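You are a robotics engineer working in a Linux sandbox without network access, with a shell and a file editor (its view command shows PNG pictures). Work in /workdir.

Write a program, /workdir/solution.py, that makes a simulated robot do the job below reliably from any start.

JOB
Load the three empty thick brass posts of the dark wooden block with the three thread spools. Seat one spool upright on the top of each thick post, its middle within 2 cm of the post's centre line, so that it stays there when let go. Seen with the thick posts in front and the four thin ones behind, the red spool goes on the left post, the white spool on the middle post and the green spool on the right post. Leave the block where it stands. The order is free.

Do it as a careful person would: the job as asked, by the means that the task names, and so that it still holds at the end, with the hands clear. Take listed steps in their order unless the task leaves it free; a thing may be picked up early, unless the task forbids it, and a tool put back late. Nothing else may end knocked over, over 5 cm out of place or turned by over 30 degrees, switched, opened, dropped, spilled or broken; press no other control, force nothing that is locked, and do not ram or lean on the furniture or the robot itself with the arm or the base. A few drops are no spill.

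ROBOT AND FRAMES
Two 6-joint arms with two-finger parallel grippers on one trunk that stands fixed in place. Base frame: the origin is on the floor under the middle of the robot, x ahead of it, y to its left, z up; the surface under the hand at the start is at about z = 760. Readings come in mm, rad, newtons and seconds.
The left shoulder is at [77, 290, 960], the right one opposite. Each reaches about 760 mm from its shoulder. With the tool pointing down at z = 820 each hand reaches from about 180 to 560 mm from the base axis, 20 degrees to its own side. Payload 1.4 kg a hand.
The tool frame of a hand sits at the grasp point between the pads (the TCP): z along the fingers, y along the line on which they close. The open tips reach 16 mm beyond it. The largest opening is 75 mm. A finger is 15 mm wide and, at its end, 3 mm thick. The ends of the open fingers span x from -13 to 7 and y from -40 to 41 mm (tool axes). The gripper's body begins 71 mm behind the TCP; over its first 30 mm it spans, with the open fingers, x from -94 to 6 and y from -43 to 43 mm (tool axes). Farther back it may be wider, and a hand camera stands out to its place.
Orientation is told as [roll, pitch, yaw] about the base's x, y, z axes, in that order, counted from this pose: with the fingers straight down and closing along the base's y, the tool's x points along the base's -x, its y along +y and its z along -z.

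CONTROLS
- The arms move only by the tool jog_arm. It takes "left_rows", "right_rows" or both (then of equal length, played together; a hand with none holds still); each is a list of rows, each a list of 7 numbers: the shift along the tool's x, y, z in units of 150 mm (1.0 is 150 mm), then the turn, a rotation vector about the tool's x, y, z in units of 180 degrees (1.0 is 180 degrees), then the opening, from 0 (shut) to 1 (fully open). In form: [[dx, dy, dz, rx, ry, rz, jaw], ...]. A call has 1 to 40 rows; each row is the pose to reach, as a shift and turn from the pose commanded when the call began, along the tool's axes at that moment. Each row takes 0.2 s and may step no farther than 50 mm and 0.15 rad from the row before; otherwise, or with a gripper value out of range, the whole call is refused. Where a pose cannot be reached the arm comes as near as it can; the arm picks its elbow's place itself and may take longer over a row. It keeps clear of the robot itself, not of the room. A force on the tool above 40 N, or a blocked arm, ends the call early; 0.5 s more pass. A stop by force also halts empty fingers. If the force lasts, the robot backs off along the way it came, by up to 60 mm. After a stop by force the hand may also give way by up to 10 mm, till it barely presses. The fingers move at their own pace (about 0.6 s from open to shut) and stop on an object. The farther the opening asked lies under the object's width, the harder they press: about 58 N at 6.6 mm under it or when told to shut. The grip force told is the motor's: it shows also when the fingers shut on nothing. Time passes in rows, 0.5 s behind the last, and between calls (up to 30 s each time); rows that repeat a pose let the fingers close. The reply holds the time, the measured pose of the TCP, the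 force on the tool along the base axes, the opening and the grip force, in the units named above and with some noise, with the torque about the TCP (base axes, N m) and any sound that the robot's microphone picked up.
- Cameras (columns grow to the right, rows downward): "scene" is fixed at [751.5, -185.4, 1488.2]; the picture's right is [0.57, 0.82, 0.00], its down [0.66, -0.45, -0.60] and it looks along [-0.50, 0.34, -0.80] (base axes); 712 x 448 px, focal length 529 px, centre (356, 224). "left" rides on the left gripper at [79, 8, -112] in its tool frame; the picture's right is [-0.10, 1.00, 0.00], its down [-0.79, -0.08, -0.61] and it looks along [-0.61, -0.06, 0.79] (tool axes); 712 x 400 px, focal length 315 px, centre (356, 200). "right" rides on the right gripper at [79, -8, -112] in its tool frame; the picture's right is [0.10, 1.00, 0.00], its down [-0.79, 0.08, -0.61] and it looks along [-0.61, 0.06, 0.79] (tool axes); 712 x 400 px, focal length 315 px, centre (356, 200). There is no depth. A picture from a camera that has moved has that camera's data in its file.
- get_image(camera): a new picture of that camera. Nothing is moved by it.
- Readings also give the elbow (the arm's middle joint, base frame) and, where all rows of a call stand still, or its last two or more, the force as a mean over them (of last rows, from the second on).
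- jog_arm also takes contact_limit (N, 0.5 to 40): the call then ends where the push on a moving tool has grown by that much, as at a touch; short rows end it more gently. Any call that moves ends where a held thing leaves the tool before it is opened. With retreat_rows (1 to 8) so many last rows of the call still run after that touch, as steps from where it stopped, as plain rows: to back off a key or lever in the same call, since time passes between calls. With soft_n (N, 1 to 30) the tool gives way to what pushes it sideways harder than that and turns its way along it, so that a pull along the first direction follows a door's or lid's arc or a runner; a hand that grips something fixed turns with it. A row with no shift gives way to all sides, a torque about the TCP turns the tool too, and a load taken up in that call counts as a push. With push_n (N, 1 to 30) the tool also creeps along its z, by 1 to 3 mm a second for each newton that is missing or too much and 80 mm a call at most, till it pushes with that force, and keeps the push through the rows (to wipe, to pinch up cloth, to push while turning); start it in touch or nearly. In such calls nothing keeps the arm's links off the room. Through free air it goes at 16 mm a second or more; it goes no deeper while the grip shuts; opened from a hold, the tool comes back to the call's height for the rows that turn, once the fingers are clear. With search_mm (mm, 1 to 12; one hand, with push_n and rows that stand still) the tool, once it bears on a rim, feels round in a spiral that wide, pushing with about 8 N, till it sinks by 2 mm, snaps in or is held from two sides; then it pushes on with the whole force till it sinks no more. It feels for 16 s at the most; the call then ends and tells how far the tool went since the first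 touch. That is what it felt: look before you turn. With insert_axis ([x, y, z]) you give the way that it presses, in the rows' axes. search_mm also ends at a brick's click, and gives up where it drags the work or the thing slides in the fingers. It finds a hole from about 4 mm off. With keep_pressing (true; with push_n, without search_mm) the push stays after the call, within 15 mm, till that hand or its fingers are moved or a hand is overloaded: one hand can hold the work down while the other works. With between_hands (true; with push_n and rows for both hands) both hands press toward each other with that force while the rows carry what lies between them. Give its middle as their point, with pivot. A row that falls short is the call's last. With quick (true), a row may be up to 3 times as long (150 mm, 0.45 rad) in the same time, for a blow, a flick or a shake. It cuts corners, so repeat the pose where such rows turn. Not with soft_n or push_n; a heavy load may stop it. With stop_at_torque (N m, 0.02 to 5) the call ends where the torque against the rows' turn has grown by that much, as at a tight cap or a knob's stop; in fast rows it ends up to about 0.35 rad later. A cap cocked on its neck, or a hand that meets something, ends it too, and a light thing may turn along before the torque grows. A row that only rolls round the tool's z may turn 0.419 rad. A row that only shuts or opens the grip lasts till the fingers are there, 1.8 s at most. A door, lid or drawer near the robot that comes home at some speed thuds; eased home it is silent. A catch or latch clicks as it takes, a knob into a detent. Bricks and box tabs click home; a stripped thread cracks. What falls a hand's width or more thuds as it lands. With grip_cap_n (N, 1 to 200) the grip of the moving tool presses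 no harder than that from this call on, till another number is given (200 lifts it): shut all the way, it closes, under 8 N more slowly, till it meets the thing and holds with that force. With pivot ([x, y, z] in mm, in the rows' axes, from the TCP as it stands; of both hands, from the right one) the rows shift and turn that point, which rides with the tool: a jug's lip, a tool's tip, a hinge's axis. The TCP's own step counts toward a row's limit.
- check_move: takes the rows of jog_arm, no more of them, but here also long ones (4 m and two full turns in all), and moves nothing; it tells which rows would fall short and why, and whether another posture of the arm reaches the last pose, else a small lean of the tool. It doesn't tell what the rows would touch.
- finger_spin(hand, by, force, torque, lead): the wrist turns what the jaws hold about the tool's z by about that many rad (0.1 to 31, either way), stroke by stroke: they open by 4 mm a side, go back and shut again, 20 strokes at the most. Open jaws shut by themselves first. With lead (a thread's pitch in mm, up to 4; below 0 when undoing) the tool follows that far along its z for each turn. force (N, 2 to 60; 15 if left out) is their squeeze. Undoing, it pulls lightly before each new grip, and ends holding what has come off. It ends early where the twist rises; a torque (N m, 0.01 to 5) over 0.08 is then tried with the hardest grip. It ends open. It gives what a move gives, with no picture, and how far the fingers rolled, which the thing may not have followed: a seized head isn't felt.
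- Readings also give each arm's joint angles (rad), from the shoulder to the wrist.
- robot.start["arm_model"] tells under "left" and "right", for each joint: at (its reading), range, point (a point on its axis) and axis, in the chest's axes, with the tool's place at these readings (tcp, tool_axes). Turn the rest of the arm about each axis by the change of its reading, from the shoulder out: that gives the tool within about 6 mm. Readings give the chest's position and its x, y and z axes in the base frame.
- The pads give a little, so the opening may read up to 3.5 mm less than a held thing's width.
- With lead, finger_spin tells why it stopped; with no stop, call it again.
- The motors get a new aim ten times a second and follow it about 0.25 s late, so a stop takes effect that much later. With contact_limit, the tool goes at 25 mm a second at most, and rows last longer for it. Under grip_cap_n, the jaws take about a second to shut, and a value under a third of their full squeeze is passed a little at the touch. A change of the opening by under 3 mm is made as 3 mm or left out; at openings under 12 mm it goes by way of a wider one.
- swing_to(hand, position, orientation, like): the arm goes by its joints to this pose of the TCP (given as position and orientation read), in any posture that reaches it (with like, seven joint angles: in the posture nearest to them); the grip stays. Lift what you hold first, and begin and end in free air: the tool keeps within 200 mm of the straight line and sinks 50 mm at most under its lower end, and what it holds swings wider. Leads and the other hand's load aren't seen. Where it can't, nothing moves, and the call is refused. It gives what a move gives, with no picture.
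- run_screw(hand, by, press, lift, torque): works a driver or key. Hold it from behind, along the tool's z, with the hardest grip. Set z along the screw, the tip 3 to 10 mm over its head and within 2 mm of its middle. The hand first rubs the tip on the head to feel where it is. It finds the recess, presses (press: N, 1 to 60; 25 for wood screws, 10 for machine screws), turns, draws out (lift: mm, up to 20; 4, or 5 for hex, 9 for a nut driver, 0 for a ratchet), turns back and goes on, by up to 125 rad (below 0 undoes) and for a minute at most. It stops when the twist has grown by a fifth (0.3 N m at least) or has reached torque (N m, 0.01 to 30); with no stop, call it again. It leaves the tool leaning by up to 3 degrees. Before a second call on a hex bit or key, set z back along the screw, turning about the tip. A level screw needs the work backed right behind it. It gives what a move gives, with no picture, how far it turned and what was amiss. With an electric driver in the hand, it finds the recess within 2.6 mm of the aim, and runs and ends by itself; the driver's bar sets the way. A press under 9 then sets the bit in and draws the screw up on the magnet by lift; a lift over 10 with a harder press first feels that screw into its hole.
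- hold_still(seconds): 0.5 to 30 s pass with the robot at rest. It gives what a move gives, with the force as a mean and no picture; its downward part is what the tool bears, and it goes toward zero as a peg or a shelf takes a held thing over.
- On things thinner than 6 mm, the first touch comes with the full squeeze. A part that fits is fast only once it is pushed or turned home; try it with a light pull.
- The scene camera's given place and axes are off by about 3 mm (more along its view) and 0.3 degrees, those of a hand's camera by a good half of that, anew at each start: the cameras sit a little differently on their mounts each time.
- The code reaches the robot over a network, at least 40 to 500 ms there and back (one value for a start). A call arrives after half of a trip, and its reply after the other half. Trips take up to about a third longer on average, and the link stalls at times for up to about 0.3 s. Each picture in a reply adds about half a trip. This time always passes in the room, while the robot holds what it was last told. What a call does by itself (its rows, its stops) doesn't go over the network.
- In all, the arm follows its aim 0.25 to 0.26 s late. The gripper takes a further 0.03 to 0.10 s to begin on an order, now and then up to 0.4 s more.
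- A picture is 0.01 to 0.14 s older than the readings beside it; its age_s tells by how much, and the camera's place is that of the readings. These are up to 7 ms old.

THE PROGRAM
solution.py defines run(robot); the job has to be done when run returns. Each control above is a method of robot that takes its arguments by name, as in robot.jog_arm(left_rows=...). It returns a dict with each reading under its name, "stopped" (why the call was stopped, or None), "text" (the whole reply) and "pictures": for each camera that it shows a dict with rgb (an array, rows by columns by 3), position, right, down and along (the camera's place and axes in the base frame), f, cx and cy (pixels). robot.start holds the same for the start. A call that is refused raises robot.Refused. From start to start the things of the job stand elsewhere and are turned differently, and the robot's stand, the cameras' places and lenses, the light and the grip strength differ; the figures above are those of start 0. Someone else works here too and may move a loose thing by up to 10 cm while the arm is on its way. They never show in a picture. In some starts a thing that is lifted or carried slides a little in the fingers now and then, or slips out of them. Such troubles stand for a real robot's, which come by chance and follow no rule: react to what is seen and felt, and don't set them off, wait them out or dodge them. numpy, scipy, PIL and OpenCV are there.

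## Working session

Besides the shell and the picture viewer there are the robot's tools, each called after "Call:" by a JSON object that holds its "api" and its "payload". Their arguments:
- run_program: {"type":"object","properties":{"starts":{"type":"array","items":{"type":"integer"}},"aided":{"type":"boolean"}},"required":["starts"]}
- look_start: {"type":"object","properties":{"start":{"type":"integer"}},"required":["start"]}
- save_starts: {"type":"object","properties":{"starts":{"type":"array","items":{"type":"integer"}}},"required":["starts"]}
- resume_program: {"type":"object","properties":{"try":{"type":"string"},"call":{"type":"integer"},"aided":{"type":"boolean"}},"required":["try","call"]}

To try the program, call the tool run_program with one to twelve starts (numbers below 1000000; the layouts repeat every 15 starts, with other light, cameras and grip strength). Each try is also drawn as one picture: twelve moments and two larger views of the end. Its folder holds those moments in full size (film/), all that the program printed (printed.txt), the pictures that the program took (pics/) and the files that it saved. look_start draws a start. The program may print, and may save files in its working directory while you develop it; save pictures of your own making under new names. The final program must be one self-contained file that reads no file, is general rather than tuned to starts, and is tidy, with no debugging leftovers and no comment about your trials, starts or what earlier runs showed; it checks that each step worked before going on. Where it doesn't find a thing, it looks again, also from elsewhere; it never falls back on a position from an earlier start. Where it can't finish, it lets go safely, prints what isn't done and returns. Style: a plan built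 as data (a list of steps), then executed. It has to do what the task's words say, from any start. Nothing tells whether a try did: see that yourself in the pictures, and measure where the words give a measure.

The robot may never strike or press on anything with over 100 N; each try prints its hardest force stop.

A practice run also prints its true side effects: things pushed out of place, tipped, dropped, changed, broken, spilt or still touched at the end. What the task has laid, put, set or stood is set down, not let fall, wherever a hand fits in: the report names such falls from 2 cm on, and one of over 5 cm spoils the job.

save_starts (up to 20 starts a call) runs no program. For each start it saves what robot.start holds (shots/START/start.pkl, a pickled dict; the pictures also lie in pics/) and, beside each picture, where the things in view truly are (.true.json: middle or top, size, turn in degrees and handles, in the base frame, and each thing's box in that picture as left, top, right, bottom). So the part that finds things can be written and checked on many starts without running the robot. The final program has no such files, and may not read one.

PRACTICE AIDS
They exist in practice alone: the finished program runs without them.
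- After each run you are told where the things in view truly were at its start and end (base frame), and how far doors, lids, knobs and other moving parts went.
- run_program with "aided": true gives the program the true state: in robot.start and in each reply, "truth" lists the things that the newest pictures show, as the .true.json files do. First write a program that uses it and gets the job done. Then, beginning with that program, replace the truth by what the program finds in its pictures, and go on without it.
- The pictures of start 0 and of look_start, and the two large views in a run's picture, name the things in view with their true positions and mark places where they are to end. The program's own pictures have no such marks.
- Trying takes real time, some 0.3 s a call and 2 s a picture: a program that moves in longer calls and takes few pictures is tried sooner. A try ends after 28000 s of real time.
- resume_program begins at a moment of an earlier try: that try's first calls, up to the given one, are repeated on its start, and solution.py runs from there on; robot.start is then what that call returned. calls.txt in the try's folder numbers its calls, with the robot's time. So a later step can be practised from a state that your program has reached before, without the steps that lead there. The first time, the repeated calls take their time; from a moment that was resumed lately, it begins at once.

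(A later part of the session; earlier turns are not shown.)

View /tmp/m0.png

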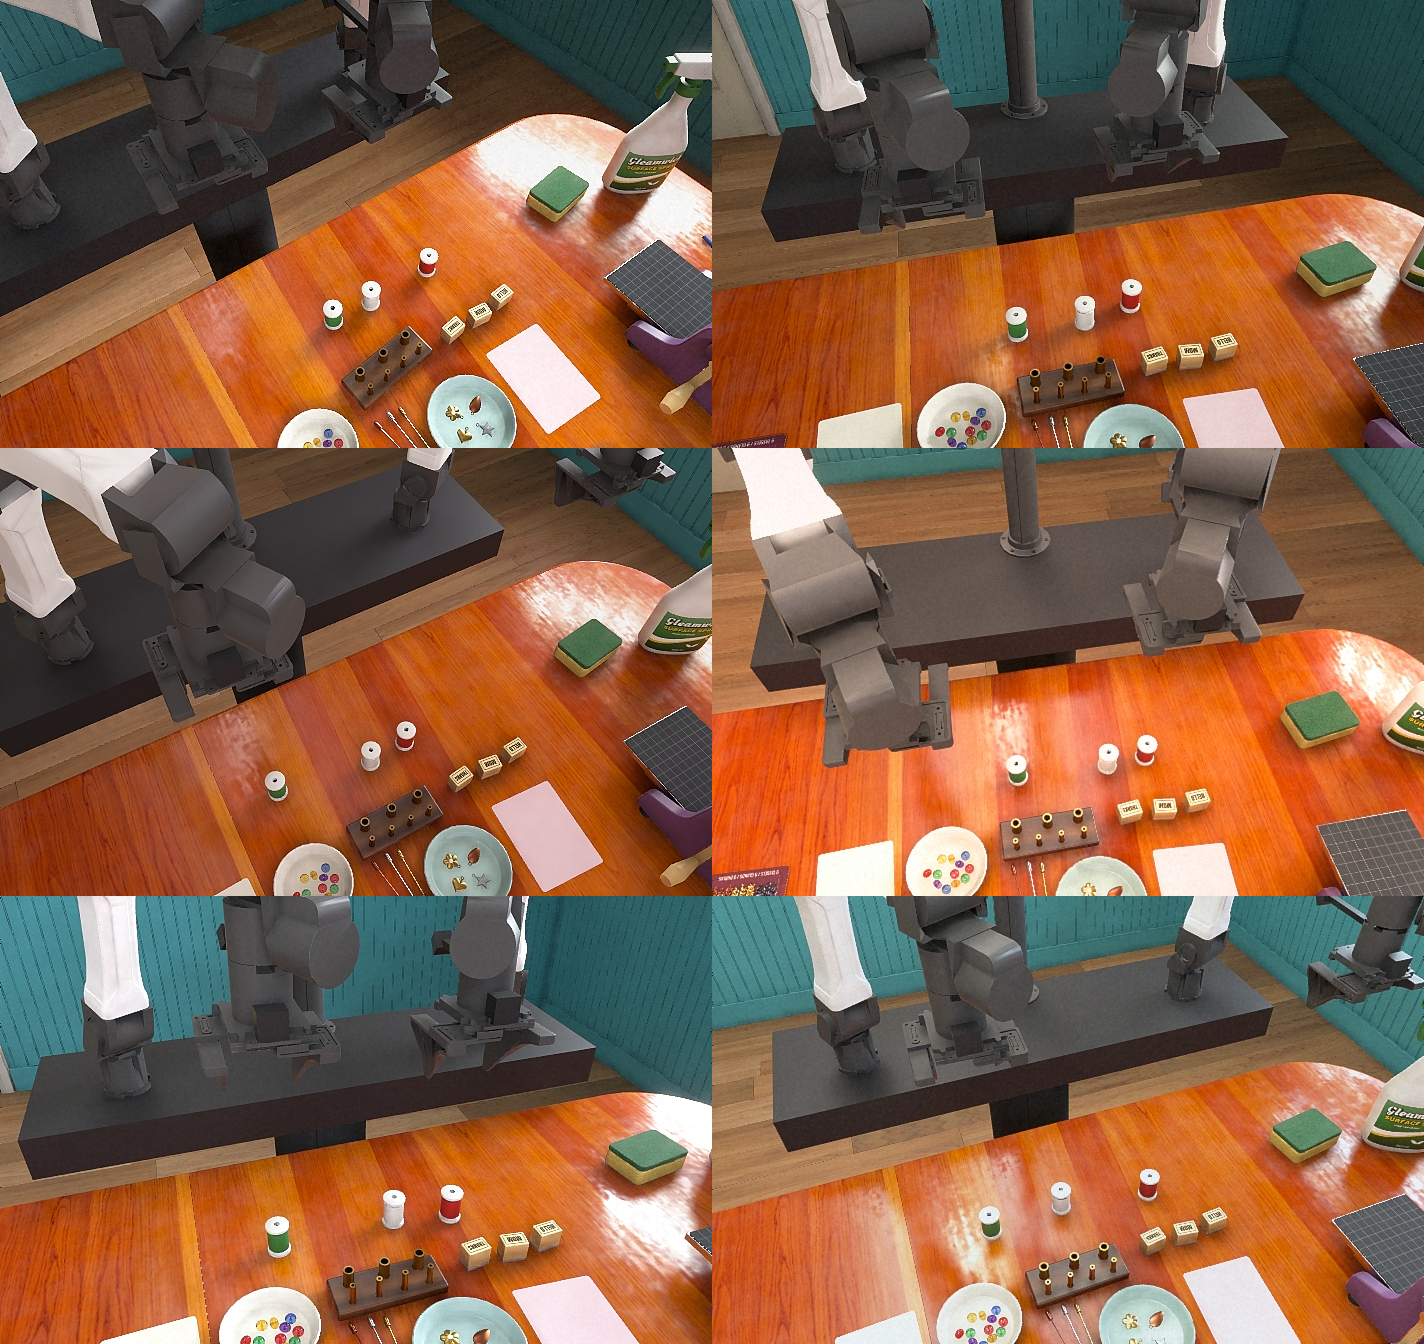

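View /tmp/m1.png

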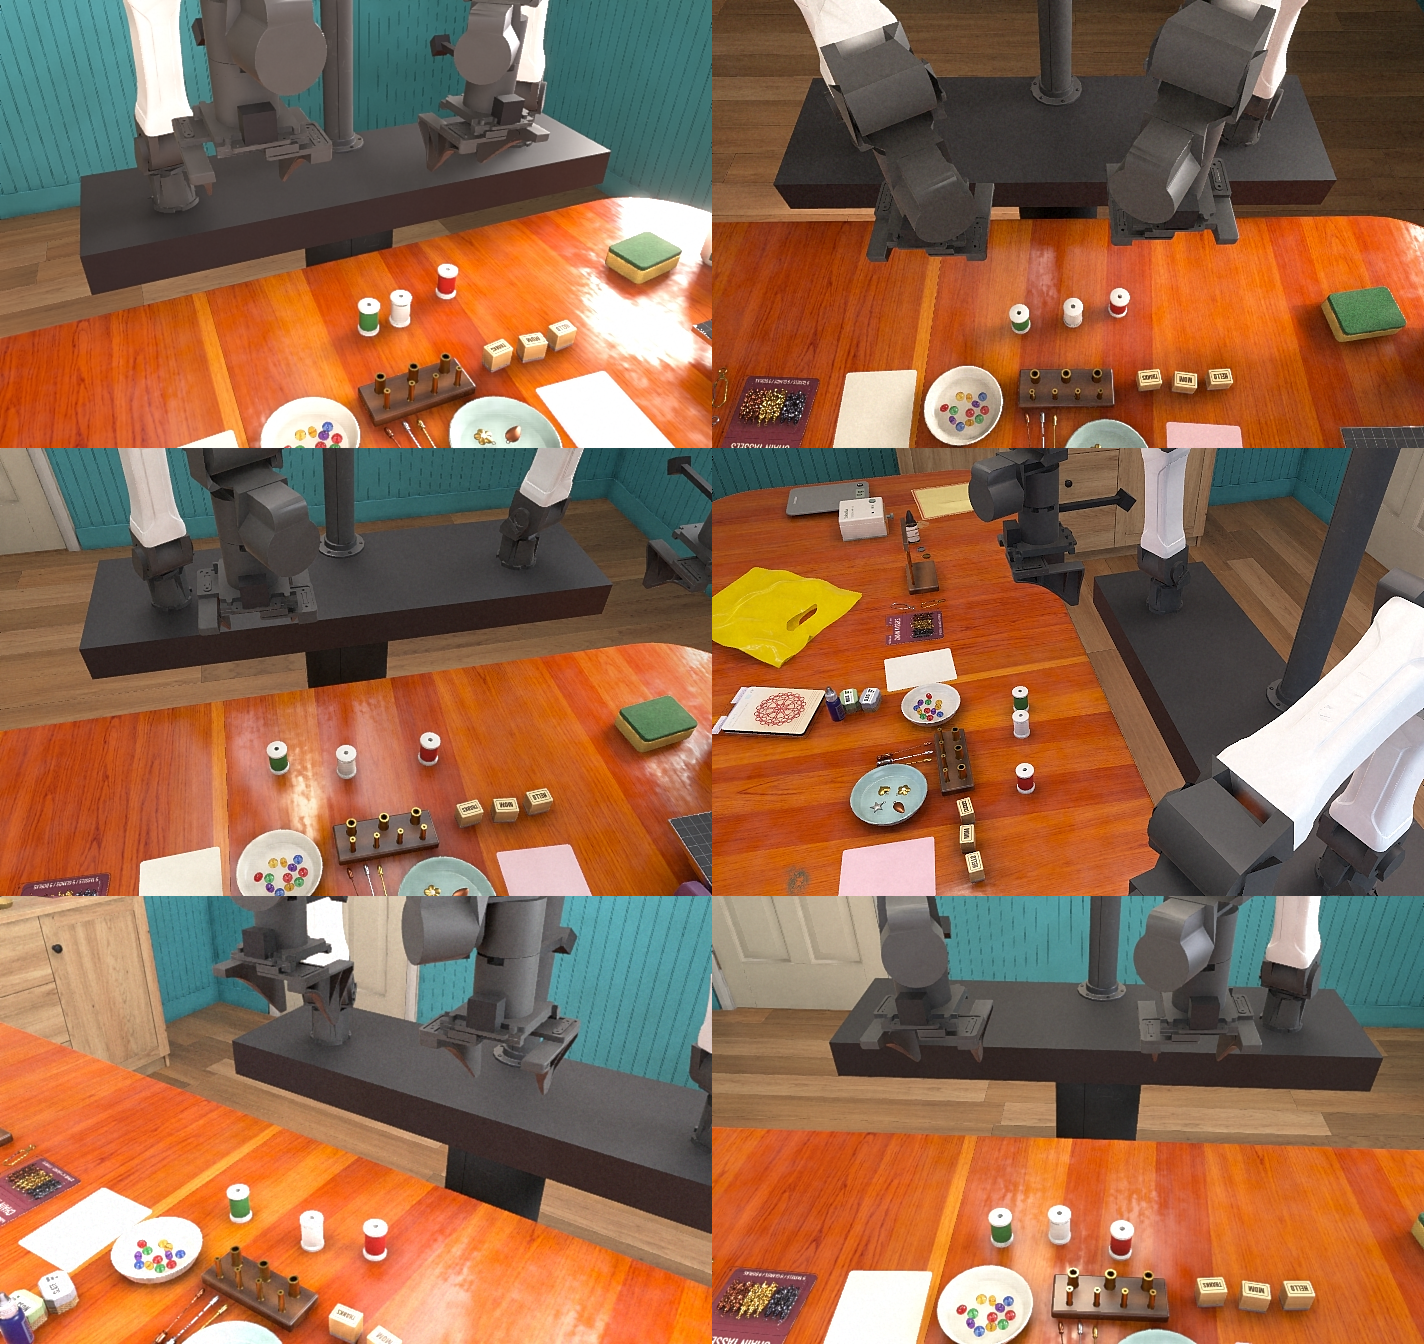

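View /tmp/m2.png

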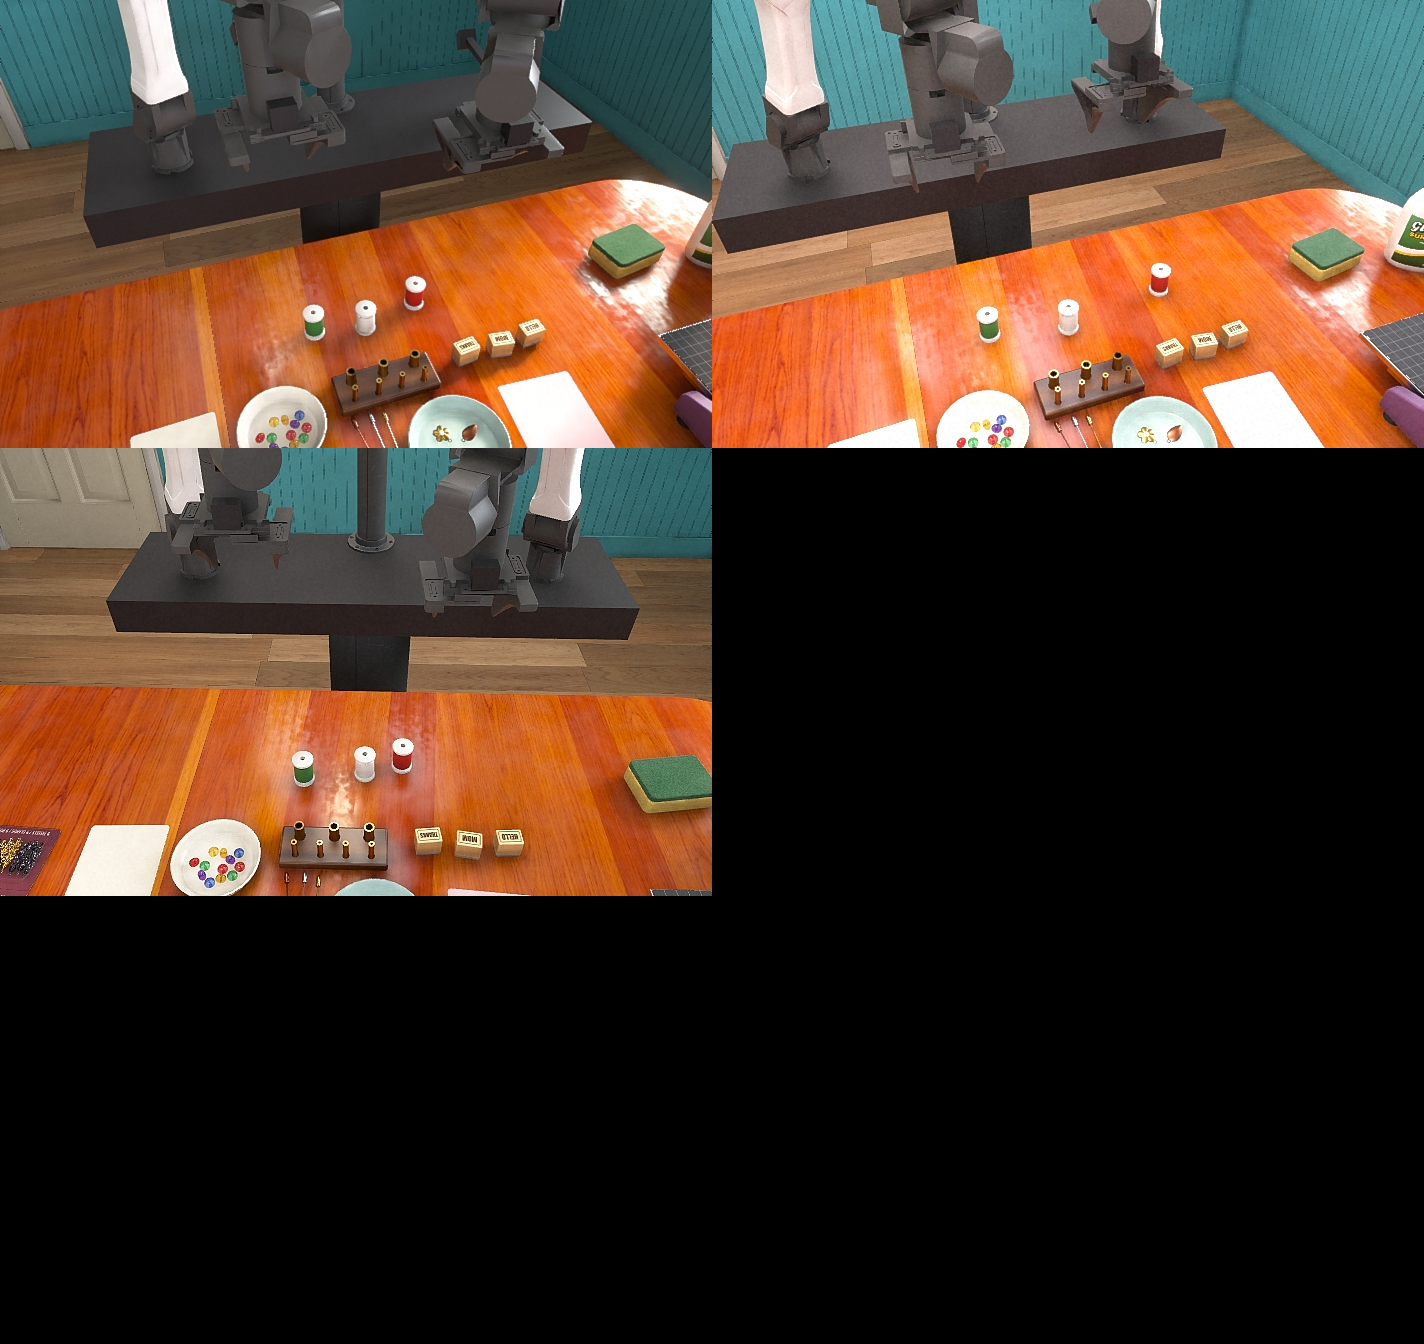

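```bash
cd /workdir; cat > z.py <<'E'
import json,pickle,numpy as np
from PIL import Image
im=Image.new('RGB',(1500,1200))
for k,s in enumerate([4,10,11,6]):
    t=json.load(open(f'shots/{s}/pics/000_scene.true.json'))
    b=[x for x in t['things'] if 'stand' in x['name']][0]['box']
    cx=(b[0]+b[2])//2; cy=(b[1]+b[3])//2
    c=Image.open(f'shots/{s}/pics/000_scene.png').crop((cx-75,cy-80,cx+75,cy+40)).resize((750,600),Image.BICUBIC)
    im.paste(c,(750*(k%2),600*(k//2)))
im.save('/tmp/z.png')
im=Image.new('RGB',(712*2,400*3))
for k,s in enumerate([1,4,11]):
    im.paste(Image.open(f'shots/{s}/pics/000_left.png'),(0,400*k))
    im.paste(Image.open(f'shots/{s}/pics/000_right.png'),(712,400*k))
im.save('/tmp/z2.png')
E
python3 z.py
```

```text
(no output)
```

View /tmp/z.png

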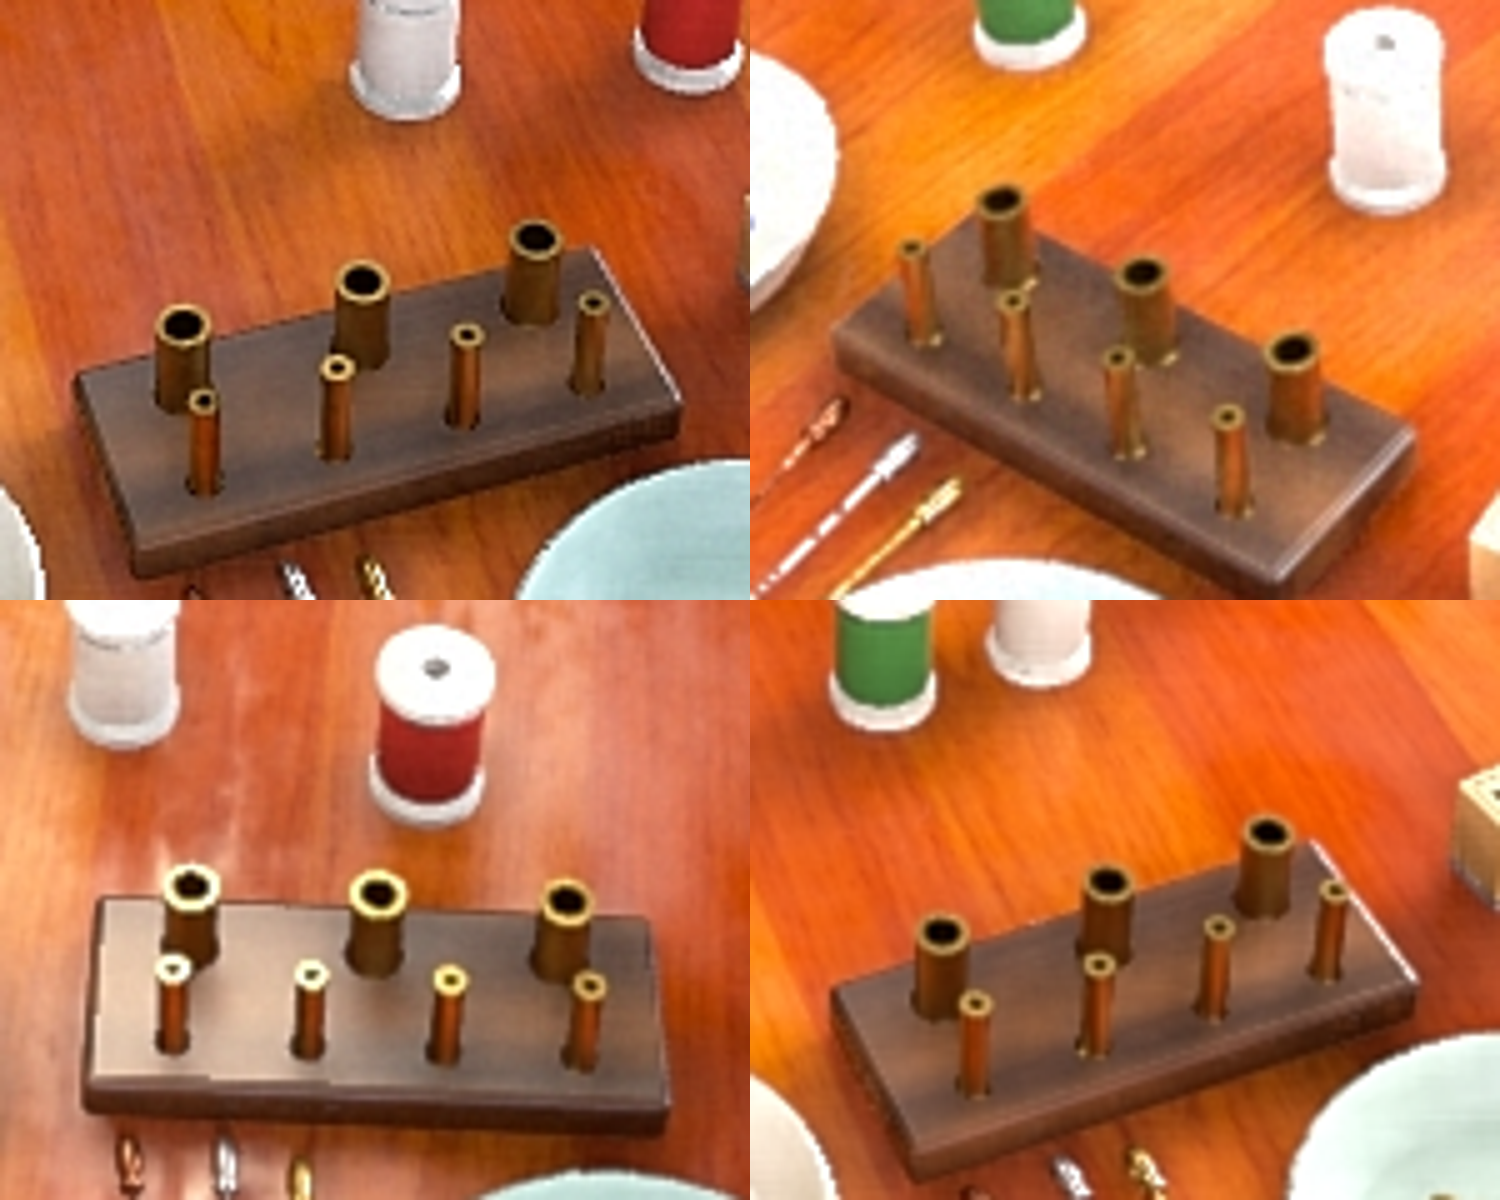

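View /tmp/z2.png

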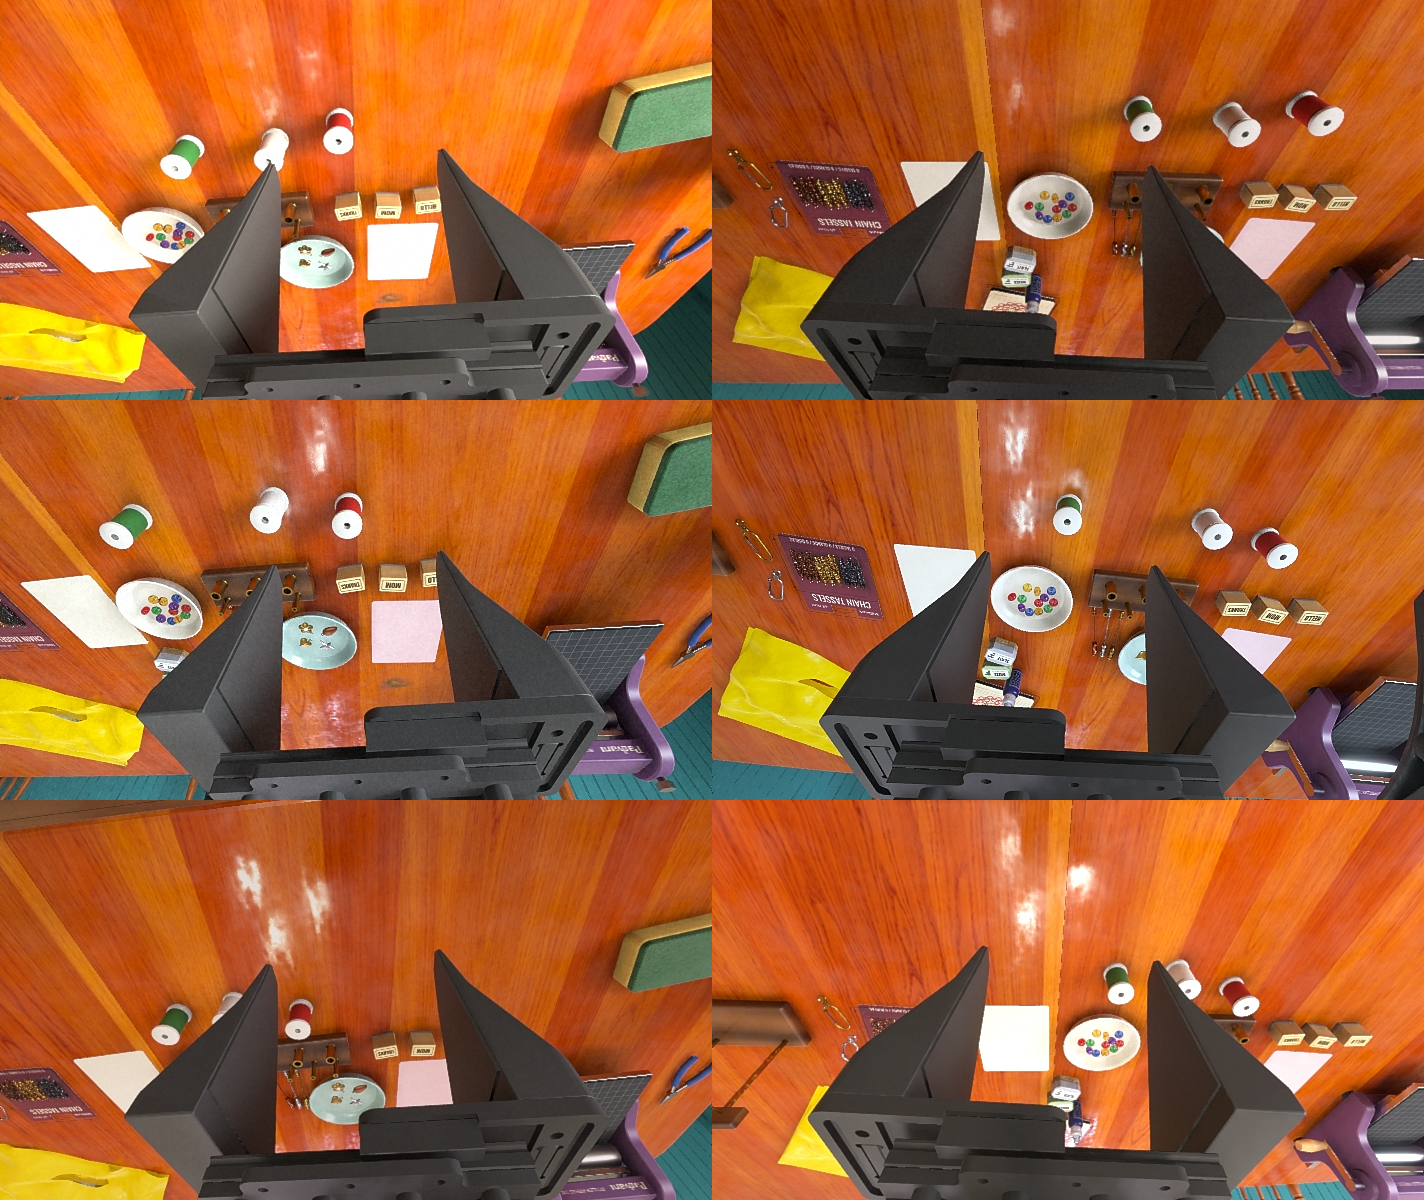

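```bash
mkdir -p /workdir/dev; cd /workdir/dev; cat > kin.py <<'E'
import numpy as np, pickle
from scipy.spatial.transform import Rotation as Rot
from scipy.optimize import least_squares
R0=np.diag([-1.,1,-1])
def tool_R(head,tilt): return Rot.from_euler('xyz',[0,-tilt,head],degrees=True).as_matrix()@R0
def fk(m,q):
    R=np.eye(3);p=np.zeros(3)
    for a,pt,ax,qq in zip(m['at'],m['point'],m['axis'],q):
        ax=np.array(ax)
        if not ax.any(): continue
        r=Rot.from_rotvec(ax/np.linalg.norm(ax)*(qq-a)).as_matrix()
        p=p+R@(np.array(pt)-r@pt);R=R@r
    return p+R@m['tcp']+[0,0,960],R@np.array(m['tool_axes']).T
def ik(m,p,R):
    idx=[0,1,3,4,5,6]
    lo=np.array(m['range'])[idx,0];hi=np.array(m['range'])[idx,1]
    def f(x):
        q=np.zeros(7);q[idx]=x
        a,b=fk(m,q)
        return np.r_[a-p,200*Rot.from_matrix(b@R.T).as_rotvec()]
    x0=np.clip(np.array([0.5,0.7,1.0,1.0,1.57,0]),lo+.01,hi-.01)
    r=least_squares(f,x0,bounds=(lo,hi))
    return r.x,np.linalg.norm(r.fun)
if __name__=='__main__':
    s=pickle.load(open('../shots/0/start.pkl','rb'))
    m=s['arm_model']['left']
    np.set_printoptions(precision=2,suppress=True,linewidth=150)
    for p in [(541,12,830),(541,12,880),(491,-46,830),(541,-80,830),(441,54,830),(300,36,790),(331,91,790),(436,167,790),(377,-13,790),(415,-195,790),(250,150,790)]:
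        for h in (-30,-60,-90):
            out=[]
            for t in (0,15,30,45):
                x,e=ik(m,np.array(p,float),tool_R(h,t))
                out.append(('%s'%x) if e<1 else 'X(%d)'%e)
            print(p,h,*out)
E
python3 kin.py
```

```text
(541, 12, 830) -30 X(51) X(10) [0.54 0.94 1.1  0.58 1.58 0.02] [0.54 0.75 1.56 0.04 1.58 0.01]
(541, 12, 830) -60 X(47) X(12) [ 0.5   0.99  0.99  0.7   1.31 -0.49] [ 0.45  0.81  1.44  0.2   1.16 -0.45]
(541, 12, 830) -90 X(37) X(16) [ 0.47  1.23  0.5   1.15  1.11 -1.04] [ 0.4   1.04  0.96  0.77  0.86 -1.04]
(541, 12, 880) -30 X(59) X(19) [0.54 0.9  0.97 0.75 1.58 0.02] [0.54 0.67 1.48 0.2  1.58 0.01]
(541, 12, 880) -60 X(55) X(20) [ 0.5   0.96  0.84  0.88  1.31 -0.49] [ 0.45  0.74  1.36  0.36  1.16 -0.45]
(541, 12, 880) -90 X(45) X(25) X(5) [ 0.4   1.    0.82  0.95  0.86 -1.04]
(491, -46, 830) -30 X(45) X(6) [0.69 0.9  1.16 0.56 1.65 0.14] [0.7  0.73 1.6  0.04 1.7  0.13]
(491, -46, 830) -60 X(44) X(6) [ 0.64  0.92  1.12  0.61  1.37 -0.35] [ 0.61  0.75  1.55  0.1   1.27 -0.32]
(491, -46, 830) -90 X(36) X(10) [ 0.61  1.07  0.83  0.93  1.15 -0.89] [ 0.54  0.91  1.21  0.54  0.92 -0.87]
(541, -80, 830) -30 X(83) X(43) X(3) [0.69 0.96 1.17 0.23 1.69 0.12]
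(541, -80, 830) -60 X(81) X(44) X(6) [ 0.61  1.    1.1   0.31  1.27 -0.32]
(541, -80, 830) -90 X(73) X(47) X(23) [ 0.55  1.41  0.24  1.01  0.92 -0.86]
(441, 54, 830) -30 [0.57 1.03 0.88 1.23 1.57 0.05] [0.57 0.73 1.42 0.73 1.58 0.05] [0.58 0.53 1.81 0.28 1.6  0.05] [ 0.59  0.42  2.13 -0.19  1.61  0.04]
(441, 54, 830) -60 [ 0.61  1.01  0.93  1.21  1.57 -0.43] [ 0.57  0.74  1.4   0.77  1.45 -0.46] [ 0.52  0.56  1.76  0.36  1.32 -0.46] [ 0.47  0.46  2.04 -0.06  1.17 -0.43]
(441, 54, 830) -90 [ 0.65  0.93  1.07  1.14  1.57 -0.92] [ 0.57  0.76  1.36  0.88  1.35 -0.98] [ 0.49  0.65  1.57  0.65  1.11 -1.02] [ 0.4   0.6   1.75  0.42  0.86 -1.04]
(300, 36, 790) -30 [0.8  0.68 1.7  0.77 1.57 0.28] [0.83 0.48 2.01 0.39 1.65 0.3 ] [ 0.88  0.35  2.3  -0.    1.74  0.31] [ 0.93  0.31  2.55 -0.46  1.85  0.29]
(300, 36, 790) -60 [ 0.86  0.68  1.69  0.77  1.57 -0.19] [ 0.83  0.48  2.02  0.39  1.52 -0.21] [ 0.8   0.34  2.31 -0.02  1.45 -0.21] [ 0.77  0.3   2.57 -0.49  1.37 -0.2 ]
(300, 36, 790) -90 [ 0.91  0.65  1.74  0.74  1.57 -0.66] [ 0.83  0.49  1.99  0.46  1.4  -0.72] [ 0.74  0.39  2.21  0.17  1.19 -0.76] [ 0.64  0.36  2.4  -0.15  0.97 -0.76]
(331, 91, 790) -30 [0.64 0.64 1.77 0.73 1.57 0.12] [0.66 0.44 2.09 0.36 1.61 0.13] [ 0.68  0.3   2.38 -0.05  1.65  0.13] [ 0.7   0.26  2.64 -0.54  1.7   0.13]
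(331, 91, 790) -60 [ 0.7   0.63  1.78  0.73  1.57 -0.35] [ 0.66  0.44  2.08  0.38  1.47 -0.38] [ 0.6   0.31  2.35 -0.    1.35 -0.39] [ 0.53  0.27  2.59 -0.44  1.22 -0.38]
(331, 91, 790) -90 [ 0.75  0.59  1.85  0.7   1.57 -0.82] [ 0.66  0.46  2.05  0.47  1.36 -0.9 ] [ 0.54  0.38  2.22  0.25  1.13 -0.96] [ 0.42  0.37  2.36  0.03  0.87 -1.  ]
(436, 167, 790) -30 [ 0.36  0.83  1.43  0.89  1.57 -0.17] [ 0.34  0.61  1.8   0.47  1.52 -0.18] [ 0.32  0.46  2.12  0.04  1.47 -0.18] [ 0.29  0.41  2.4  -0.43  1.41 -0.17]
(436, 167, 790) -60 [ 0.41  0.8   1.49  0.86  1.57 -0.64] [ 0.34  0.62  1.78  0.54  1.4  -0.69] [ 0.26  0.51  2.02  0.22  1.21 -0.72] [ 0.17  0.46  2.23 -0.12  1.   -0.7 ]
(436, 167, 790) -90 [ 0.44  0.73  1.6   0.81  1.57 -1.13] [ 0.34  0.65  1.73  0.68  1.32 -1.22] [ 0.23  0.61  1.82  0.58  1.06 -1.31] [ 0.12  0.63  1.87  0.52  0.79 -1.4 ]
(377, -13, 790) -30 [0.76 1.02 1.06 1.06 1.57 0.23] [0.78 0.77 1.53 0.6  1.64 0.25] [0.81 0.6  1.88 0.15 1.71 0.25] [ 0.84  0.53  2.17 -0.32  1.79  0.23]
(377, -13, 790) -60 [ 0.8   1.02  1.06  1.06  1.57 -0.24] [ 0.78  0.77  1.53  0.6   1.5  -0.26] [ 0.75  0.6   1.88  0.15  1.42 -0.26] [ 0.72  0.53  2.17 -0.31  1.34 -0.24]
(377, -13, 790) -90 [ 0.84  0.97  1.16  1.01  1.57 -0.73] [ 0.78  0.78  1.49  0.68  1.39 -0.78] [ 0.7   0.66  1.76  0.37  1.18 -0.8 ] [ 0.62  0.61  1.97  0.04  0.96 -0.78]
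(415, -195, 790) -30 X(74) X(37) X(1) [1.02 1.05 1.15 0.22 1.91 0.36]
(415, -195, 790) -60 X(77) X(36) [ 0.94  1.32  0.52  0.78  1.52 -0.09] [ 0.93  1.01  1.25  0.1   1.49 -0.08]
(415, -195, 790) -90 X(72) X(38) X(6) [ 0.86  1.11  1.01  0.37  1.09 -0.55]
(250, 150, 790) -30 [0.65 0.34 2.26 0.54 1.57 0.12] [0.67 0.13 2.52 0.23 1.61 0.14] [ 0.7  -0.03  2.78 -0.12  1.66  0.15] [ 0.75 -0.05  3.03 -0.61  1.73  0.16]
(250, 150, 790) -60 [ 0.73  0.33  2.27  0.54  1.57 -0.32] [ 0.67  0.13  2.52  0.25  1.47 -0.37] [ 0.59 -0.01  2.76 -0.08  1.35 -0.41] [ 0.47 -0.04  2.98 -0.5   1.18 -0.43]
(250, 150, 790) -90 [ 0.8   0.3   2.32  0.52  1.57 -0.77] [ 0.67  0.15  2.49  0.34  1.37 -0.89] [ 0.5   0.07  2.63  0.17  1.12 -1.  ] [ 0.32  0.09  2.73  0.01  0.84 -1.13]
```

```bash
cd /workdir; cat > dev/lib0.py <<'E'
import numpy as np, pickle
from scipy.spatial.transform import Rotation as Rot
R0=np.diag([-1.,1,-1])
np.set_printoptions(precision=1,suppress=True,linewidth=170)
def tool_R(head,tilt): return Rot.from_euler('xyz',[0,-tilt,head],degrees=True).as_matrix()@R0
class Arm:
    def __init__(s,robot,side):
        s.r=robot;s.side=side;s.jaw=1.;s.take(robot.start);s.cp,s.cR=s.p.copy(),s.R.copy()
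    def take(s,rep):
        s.rep=rep
        s.p=np.array(rep[s.side+'_position'],float);s.R=Rot.from_euler('xyz',rep[s.side+'_orientation']).as_matrix()@R0
    def cmd(s,p,R,jaw=None,step=30,hold=0,**kw):
        if jaw is not None: s.jaw=jaw
        d=s.cR.T@(np.array(p)-s.cp);w=Rot.from_matrix(s.cR.T@R).as_rotvec()
        n=int(max(1,np.ceil(np.linalg.norm(d)/step),np.ceil(np.linalg.norm(w)/.12)))
        rows=[[*(d*k/n/150),*(w*k/n/np.pi),s.jaw] for k in range(1,n+1)]
        rows+=[rows[-1]]*hold
        rep=s.r.jog_arm(**{s.side+'_rows':[[float(x) for x in r] for r in rows]},**kw)
        s.cp,s.cR=np.array(p,float),R;s.take(rep)
        print('t',rep['time'],s.side,'cmd',s.cp,'err',s.p-s.cp,'rot',np.degrees(Rot.from_matrix(s.R@R.T).as_rotvec()),'F',rep[s.side+'_ft_force'],'w',rep[s.side+'_grip_width'],rep[s.side+'_grasp_force'],rep['stopped'],list(rep['pictures']))
        return rep
E
cat dev/lib0.py > solution.py; cat >> solution.py <<'E'
def run(robot):
    T=robot.start['truth']
    sp=sorted([t['centre'] for t in T if t['name']=='thread spool'],key=lambda c:-c[1])
    blk=[t for t in T if 'stand' in t['name']][0]
    print(sp,blk)
    L=Arm(robot,'left');Rr=Arm(robot,'right')
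    Rr.cmd([280,-330,1000],tool_R(0,0))
    R=tool_R(-60,30)
    b=np.array(blk['centre'],float)
    rep=L.cmd([b[0]-11,b[1],900],R); print(rep['text']); print(rep.keys())
    rep=robot.get_image(camera='left');print(rep['text'],rep.keys())
    robot.get_image(camera='scene')
    L.cmd([b[0]-11,b[1],850],R)
    robot.get_image(camera='left')
    c=np.array(sp[1],float)
    L.cmd([c[0],c[1],860],R)
    robot.get_image(camera='left')
    L.cmd([c[0],c[1],835],R)
    robot.get_image(camera='left');robot.get_image(camera='scene')
    for d in ([1,0,0],[1,0,0],[1,0,0],[1,0,0],[1,0,0],[-1,0,0],[-1,0,0],[-1,0,0],[-1,0,0],[-1,0,0],[0,2,0],[0,2,0],[0,2,0],[0,-2,0],[0,-2,0],[0,-2,0],[0,0,2],[0,0,2],[0,0,2],[0,0,2],[0,0,-2],[0,0,-2],[0,0,-2],[0,0,-2]):
        L.cmd(L.cp+d,R)
    rep=robot.hold_still(seconds=2);print(rep['left_position'])
E
```

```text
(no output)
```

Call:
{"api": "run_program", "payload": {"starts": [0], "aided": true}}

```text
start 0: the program ran to its end; ended at 44 s after 36 calls; force stops 0; side effects: none; picture: runs/002_start0/film.png
truly, at the start (base frame, mm): thread spool middle [436.0, 167.0, 781.0], turned 50.0 degrees; stick pin stand middle [533.0, 17.0, 780.0], turned -85.0 degrees; thread spool middle [434.0, 58.0, 781.0], turned 52.0 degrees; thread spool middle [428.0, -6.0, 781.0], turned -31.0 degrees; rubber stamp middle [545.0, 125.0, 774.0], turned -84.0 degrees; rubber stamp middle [549.0, 173.0, 774.0], turned -98.0 degrees; rubber stamp middle [545.0, 221.0, 774.0], turned -87.0 degrees; glass bead middle [563.0, -102.0, 768.0], turned -90.0 degrees; glass bead middle [564.0, -120.0, 770.0], turned 11.0 degrees; glass bead middle [562.0, -133.0, 768.0], turned -90.0 degrees; glass bead middle [573.0, -110.0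, 770.0], turned 69.0 degrees; bead dish middle [575.0, -125.0, 770.0], turned -90.0 degrees; glass bead middle [581.0, -98.0, 768.0], turned -90.0 degrees; glass bead middle [577.0, -152.0, 770.0], turned -55.0 degrees; glass bead middle [581.0, -139.0, 768.0], turned -90.0 degrees; glass bead middle [584.0, -117.0, 768.0], turned -90.0 degrees
truly, at the end (base frame, mm): thread spool middle [436.0, 167.0, 781.0], turned 50.0 degrees; stick pin stand middle [533.0, 17.0, 780.0], turned -85.0 degrees; thread spool middle [434.0, 58.0, 781.0], turned 52.0 degrees; thread spool middle [428.0, -6.0, 781.0], turned -31.0 degrees; rubber stamp middle [545.0, 125.0, 774.0], turned -84.0 degrees; rubber stamp middle [549.0, 173.0, 774.0], turned -98.0 degrees; pin clutch middle [593.0, -4.0, 763.0], turned -90.0 degrees; pin clutch middle [589.0, -21.0, 763.0], turned -87.0 degrees; rubber stamp middle [545.0, 221.0, 774.0], turned -87.0 degrees; pin clutch middle [590.0, -42.0, 763.0], turned -81.0 degrees; flower charm middle [637.0, 52.0, 766.0], turned -61.0 degrees; glass bead middle [563.0, -102.0, 768.0], turned -90.0 degrees; leaf charm middle [644.0, 82.0, 765.0], turned -151.0 degrees; glass bead middle [581.0, -98.0, 768.0], turned -90.0 degrees; charm dish middle [655.0, 62.0, 770.0], turned -90.0 degrees; glass bead middle [573.0, -110.0, 770.0], turned 69.0 degrees
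truly, parts that move: tassel chain turns from 0 (shut) to 75 (open) degrees: 0 at the start, 0 to 0 on the way, 0 at the end; tassel chain turns from 0 (shut) to 75 (open) degrees: 0 at the start, 0 to 0 on the way, 0 at the end; tassel chain turns from 0 (shut) to 75 (open) degrees: 0 at the start, 0 to 0 on the way, 0 at the end; tassel chain turns from 0 (shut) to 75 (open) degrees: 0 at the start, 0 to 0 on the way, 0 at the end; tassel chain turns from 0 (shut) to 75 (open) degrees: 0 at the start, 0 to 0 on the way, 0 at the end; tassel chain turns from 0 (shut) to 75 (open) degrees: 0 at the start, 0 to 0 on the way, 0 at the end; tassel chain turns from 0 (shut) to 75 (open) degrees: 0 at the start, 0 to 0 on the way, 0 at the end; tassel chain turns from 0 (shut) to 75 (open) degrees: 0 at the start, 0 to 0 on the way, 0 at the end
0.1 None []
t 17.4 left cmd [437.  58. 835.] err [0.4 0.4 2.6] rot [-0.2 -0.3 -0. ] F [-5.5, 4.3, 1.1] w 75.1 0.1 None []
t 18.5 left cmd [438.  58. 835.] err [-0.2  0.7  1.9] rot [-0.2 -0.2  0.1] F [-3.8, 1.8, -0.3] w 75.1 0.0 None []
t 19.6 left cmd [439.  58. 835.] err [-1.2  1.5  1. ] rot [-0.  -0.1  0.2] F [-3.4, 1.7, 0.0] w 75.1 0.1 None []
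t 20.8 left cmd [438.  58. 835.] err [-0.2  1.4  1.1] rot [-0.  -0.1  0.2] F [-2.7, 2.0, -0.5] w 75.1 0.0 None []
t 21.9 left cmd [437.  58. 835.] err [0.6 1.  1. ] rot [-0.  -0.1  0.1] F [-1.4, 0.5, -0.7] w 75.1 0.2 None []
t 23.1 left cmd [436.  58. 835.] err [1.4 0.7 1.1] rot [-0.1 -0.2  0.1] F [0.6, 0.8, -0.3] w 75.1 0.2 None []
t 24.2 left cmd [435.  58. 835.] err [2.1 0.6 1. ] rot [-0.  -0.1  0.1] F [2.6, -1.0, 0.4] w 75.1 0.0 None []
t 25.3 left cmd [434.  58. 835.] err [2.4 0.3 0.5] rot [-0.1 -0.   0. ] F [2.2, -0.3, 1.5] w 75.1 0.1 None []
t 26.4 left cmd [434.  60. 835.] err [ 0.5  0.5 -1.7] rot [0.2 0.4 0. ] F [1.5, -1.4, -0.7] w 75.1 0.2 None []
t 27.5 left cmd [434.  62. 835.] err [-0.2 -0.3 -2.6] rot [0.3 0.5 0.2] F [3.0, -1.9, 0.2] w 75.1 0.0 None []
t 28.7 left cmd [434.  64. 835.] err [-1.  -1.1 -3.4] rot [0.3 0.6 0.2] F [3.5, -2.4, -0.5] w 75.1 0.2 None []
t 29.8 left cmd [434.  62. 835.] err [-1.3  0.5 -3.5] rot [0.4 0.8 0.2] F [0.9, -0.6, -1.2] w 75.1 0.0 None []
t 30.9 left cmd [434.  60. 835.] err [-1.5  1.6 -3.4] rot [0.4 0.8 0. ] F [0.0, 0.0, -0.7] w 75.1 0.1 None []
t 32.1 left cmd [434.  58. 835.] err [-1.8  3.1 -3.4] rot [ 0.3  0.7 -0.1] F [-2.0, 1.0, -0.6] w 75.1 0.1 None []
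t 33.2 left cmd [434.  58. 837.] err [-1.4  2.6 -4.7] rot [ 0.3  0.5 -0. ] F [-2.0, 1.7, -1.3] w 75.1 0.2 None []
t 34.4 left cmd [434.  58. 839.] err [-1.4  2.5 -6.2] rot [ 0.4  0.6 -0. ] F [-2.2, 0.4, -2.3] w 75.1 0.1 None []
t 35.5 left cmd [434.  58. 841.] err [-1.4  2.6 -7.6] rot [ 0.4  0.7 -0.1] F [-0.3, 1.3, -1.8] w 75.1 0.0 None []
t 36.6 left cmd [434.  58. 843.] err [-1.7  2.4 -8.3] rot [ 0.4  0.8 -0.1] F [-2.4, 1.1, -2.2] w 75.1 0.2 None []
t 37.8 left cmd [434.  58. 841.] err [-1.6  2.3 -6.4] rot [ 0.4  0.8 -0.1] F [-0.1, 0.8, -1.1] w 75.1 0.1 None []
t 38.9 left cmd [434.  58. 839.] err [-1.1  2.3 -4.2] rot [ 0.4  0.7 -0.1] F [1.3, -0.3, -1.3] w 75.1 0.0 None []
t 40.1 left cmd [434.  58. 837.] err [ 0.   1.5 -1.9] rot [ 0.2  0.4 -0.1] F [1.8, -0.3, -0.1] w 75.1 0.0 None []
t 41.2 left cmd [434.  58. 835.] err [0.9 1.1 0.3] rot [ 0.1  0.2 -0.1] F [2.7, -0.8, 0.9] w 75.1 0.1 None []
[434.7, 59.1, 835.3]
```

```bash
cd /workdir/runs/002_start0; ls . pics film; head -45 printed.txt | cut -c1-400; head -8 calls.txt | cut -c1-200; cat pics/003*json | cut -c1-700
```

```text
.:
calls.txt
film
film.png
pics
printed.txt
solution.py

film:
00_0s.png
01_6s.png
02_7s.png
03_13s.png
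04_14s.png
05_20s.png
06_20s.png
07_25s.png
08_31s.png
09_37s.png
10_44s.png
11_44s.png

pics:
000_left.json
000_left.png
000_right.json
000_right.png
000_scene.json
000_scene.png
004_left.json
004_left.png
005_scene.json
005_scene.png
007_left.json
007_left.png
009_left.json
009_left.png
012_left.json
012_left.png
013_scene.json
013_scene.png
[[436.0, 167.0, 781.0], [434.0, 58.0, 781.0], [428.0, -6.0, 781.0]] {'name': 'stick pin stand', 'centre': [533.0, 17.0, 780.0], 'size': [130.0, 52.0, 40.0], 'yaw': -85.0, 'tilt': 0, 'foot_top_z': [760.0, 800.0]}
t 2.7 right cmd [ 280. -330. 1000.] err [-1.8 -0.4 -0.5] rot [-0.4  0.  -0.1] F [-2.5, 1.9, -1.5] w 75.1 0.1 None []
t 5.9 left cmd [522.  17. 900.] err [-1.6  1.2  3.6] rot [ 0.  -0.2  0.2] F [3.0, -1.3, 0.5] w 75.1 0.1 None []
time: 5.9
left_position: [520.4, 18.2, 903.6]
left_orientation: [0.004, -0.525, -1.046]
left_ft_force: [3.0, -1.3, 0.5]
left_moment: [0.08, 0.09, 0.09]
left_grip_width: 75.1
left_grasp_force: 0.1
left_joint angles: [0.508, 0.831, 0.0, 0.99, 0.857, 1.314, -0.476]
left_elbow: [247.9, 196.0, 1137.9]
right_position: [278.3, -330.4, 999.6]
right_orientation: [-0.007, 0.0, -0.002]
right_ft_force: [-2.8, 0.1, -2.8]
right_moment: [-0.07, 0.03, -0.04]
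right_grip_width: 75.1
right_grasp_force: 0.0
right_joint angles: [-0.112, -0.03, 0.0, 1.777, 1.393, 1.578, -0.11]
right_elbow: [71.9, -301.0, 1224.0]
left joints allow a turn about the tool's z of: [1.571, -2.618]
chest position: [0.1, 0.0, 960.1]
chest axes: [[1.0, 0.0, 0.0], [0.0, 1.0, 0.0], [0.0, 0.0, 1.0]]
dict_keys(['stopped', 'text', 'time', 'left_position', 'left_orientation', 'left_ft_force', 'left_moment', 'left_grip_width', 'left_grasp_force', 'left_joint angles', 'left_elbow', 'right_position', 'right_orientation', 'right_ft_force', 'right_moment', 'right_grip_width', 'right_grasp_force', 'right_joint angles', 'right_elbow', "left joints allow a turn about the tool's z of", 'chest position', 
taken dict_keys(['stopped', 'text', 'taken', 'truth', 'pictures'])
t 8.5 left cmd [522.  17. 850.] err [ 0.7 -0.9  7.3] rot [-0.3 -0.7  0.3] F [-3.0, 0.4, 2.0] w 75.1 0.1 None []
t 10.9 left cmd [434.  58. 860.] err [ 1.   1.6 -4.7] rot [0.3 0.7 0. ] F [7.9, -3.0, -1.0] w 75.1 0.1 None []
t 12.7 left cmd [434.  58. 835.] err [ 4.2 -0.6  6.8] rot [-0.5 -0.8  0.1] F [1.6, 1.0, 2.7] w 75.1 0.0 None []
t 15.2 left cmd [435.  58. 835.] err [ 3.1 -0.3  6.5] rot [-0.4 -0.7  0. ] F [-0.6, 1.4, 3.0] w 75.1 0.2 None []
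t 16.3 left cmd [436.  58. 835.] err [1.4 0.2 4.3] rot [-0.3 -0.5  0. ] F [-1.0, 0.3, 0.9] w 75.1 0.1 None []
t 17.4 left cmd [437.  58. 835.] err [0.4 0.4 2.6] rot [-0.2 -0.3 -0. ] F [-5.5, 4.3, 1.1] w 75.1 0.1 None []
t 18.5 left cmd [438.  58. 835.] err [-0.2  0.7  1.9] rot [-0.2 -0.2  0.1] F [-3.8, 1.8, -0.3] w 75.1 0.0 None []
t 19.6 left cmd [439.  58. 835.] err [-1.2  1.5  1. ] rot [-0.  -0.1  0.2] F [-3.4, 1.7, 0.0] w 75.1 0.1 None []
t 20.8 left cmd [438.  58. 835.] err [-0.2  1.4  1.1] rot [-0.  -0.1  0.2] F [-2.7, 2.0, -0.5] w 75.1 0.0 None []
t 21.9 left cmd [437.  58. 835.] err [0.6 1.  1. ] rot [-0.  -0.1  0.1] F [-1.4, 0.5, -0.7] w 75.1 0.2 None []
t 23.1 left cmd [436.  58. 835.] err [1.4 0.7 1.1] rot [-0.1 -0.2  0.1] F [0.6, 0.8, -0.3] w 75.1 0.2 None []
t 24.2 left cmd [435.  58. 835.] err [2.1 0.6 1. ] rot [-0.  -0.1  0.1] F [2.6, -1.0, 0.4] w 75.1 0.0 None []
t 25.3 left cmd [434.  58. 835.] err [2.4 0.3 0.5] rot [-0.1 -0.   0. ] F [2.2, -0.3, 1.5] w 75.1 0.1 None []
t 26.4 left cmd [434.  60. 835.] err [ 0.5  0.5 -1.7] rot [0.2 0.4 0. ] F [1.5, -1.4, -0.7] w 75.1 0.2 None []
t 27.5 left cmd [434.  62. 835.] err [-0.2 -0.3 -2.6] rot [0.3 0.5 0.2] F [3.0, -1.9, 0.2] w 75.1 0.0 None []
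t 28.7 left cmd [434.  64. 835.] err [-1.  -1.1 -3.4] rot [0.3 0.6 0.2] F [3.5, -2.4, -0.5] w 75.1 0.2 None []
t 29.8 left cmd [434.  62. 835.] err [-1.3  0.5 -3.5] rot [0.4 0.8 0.2] F [0.9, -0.6, -1.2] w 75.1 0.0 None []
t 30.9 left cmd [434.  60. 835.] err [-1.5  1.6 -3.4] rot [0.4 0.8 0. ] F [0.0, 0.0, -0.7] w 75.1 0.1 None []
t 32.1 left cmd [434.  58. 835.] err [-1.8  3.1 -3.4] rot [ 0.3  0.7 -0.1] F [-2.0, 1.0, -0.6] w 75.1 0.1 None []
t 33.2 left cmd [434.  58. 837.] err [-1.4  2.6 -4.7] rot [ 0.3  0.5 -0. ] F [-2.0, 1.7, -1.3] w 75.1 0.2 None []
1 2.7 s jog_arm
2 5.9 s jog_arm
3 6.3 s get_image
4 7.0 s get_image
5 8.5 s jog_arm
6 8.9 s get_image
7 10.9 s jog_arm
8 11.3 s get_imagecat: 'pics/003*json': No such file or directory
```

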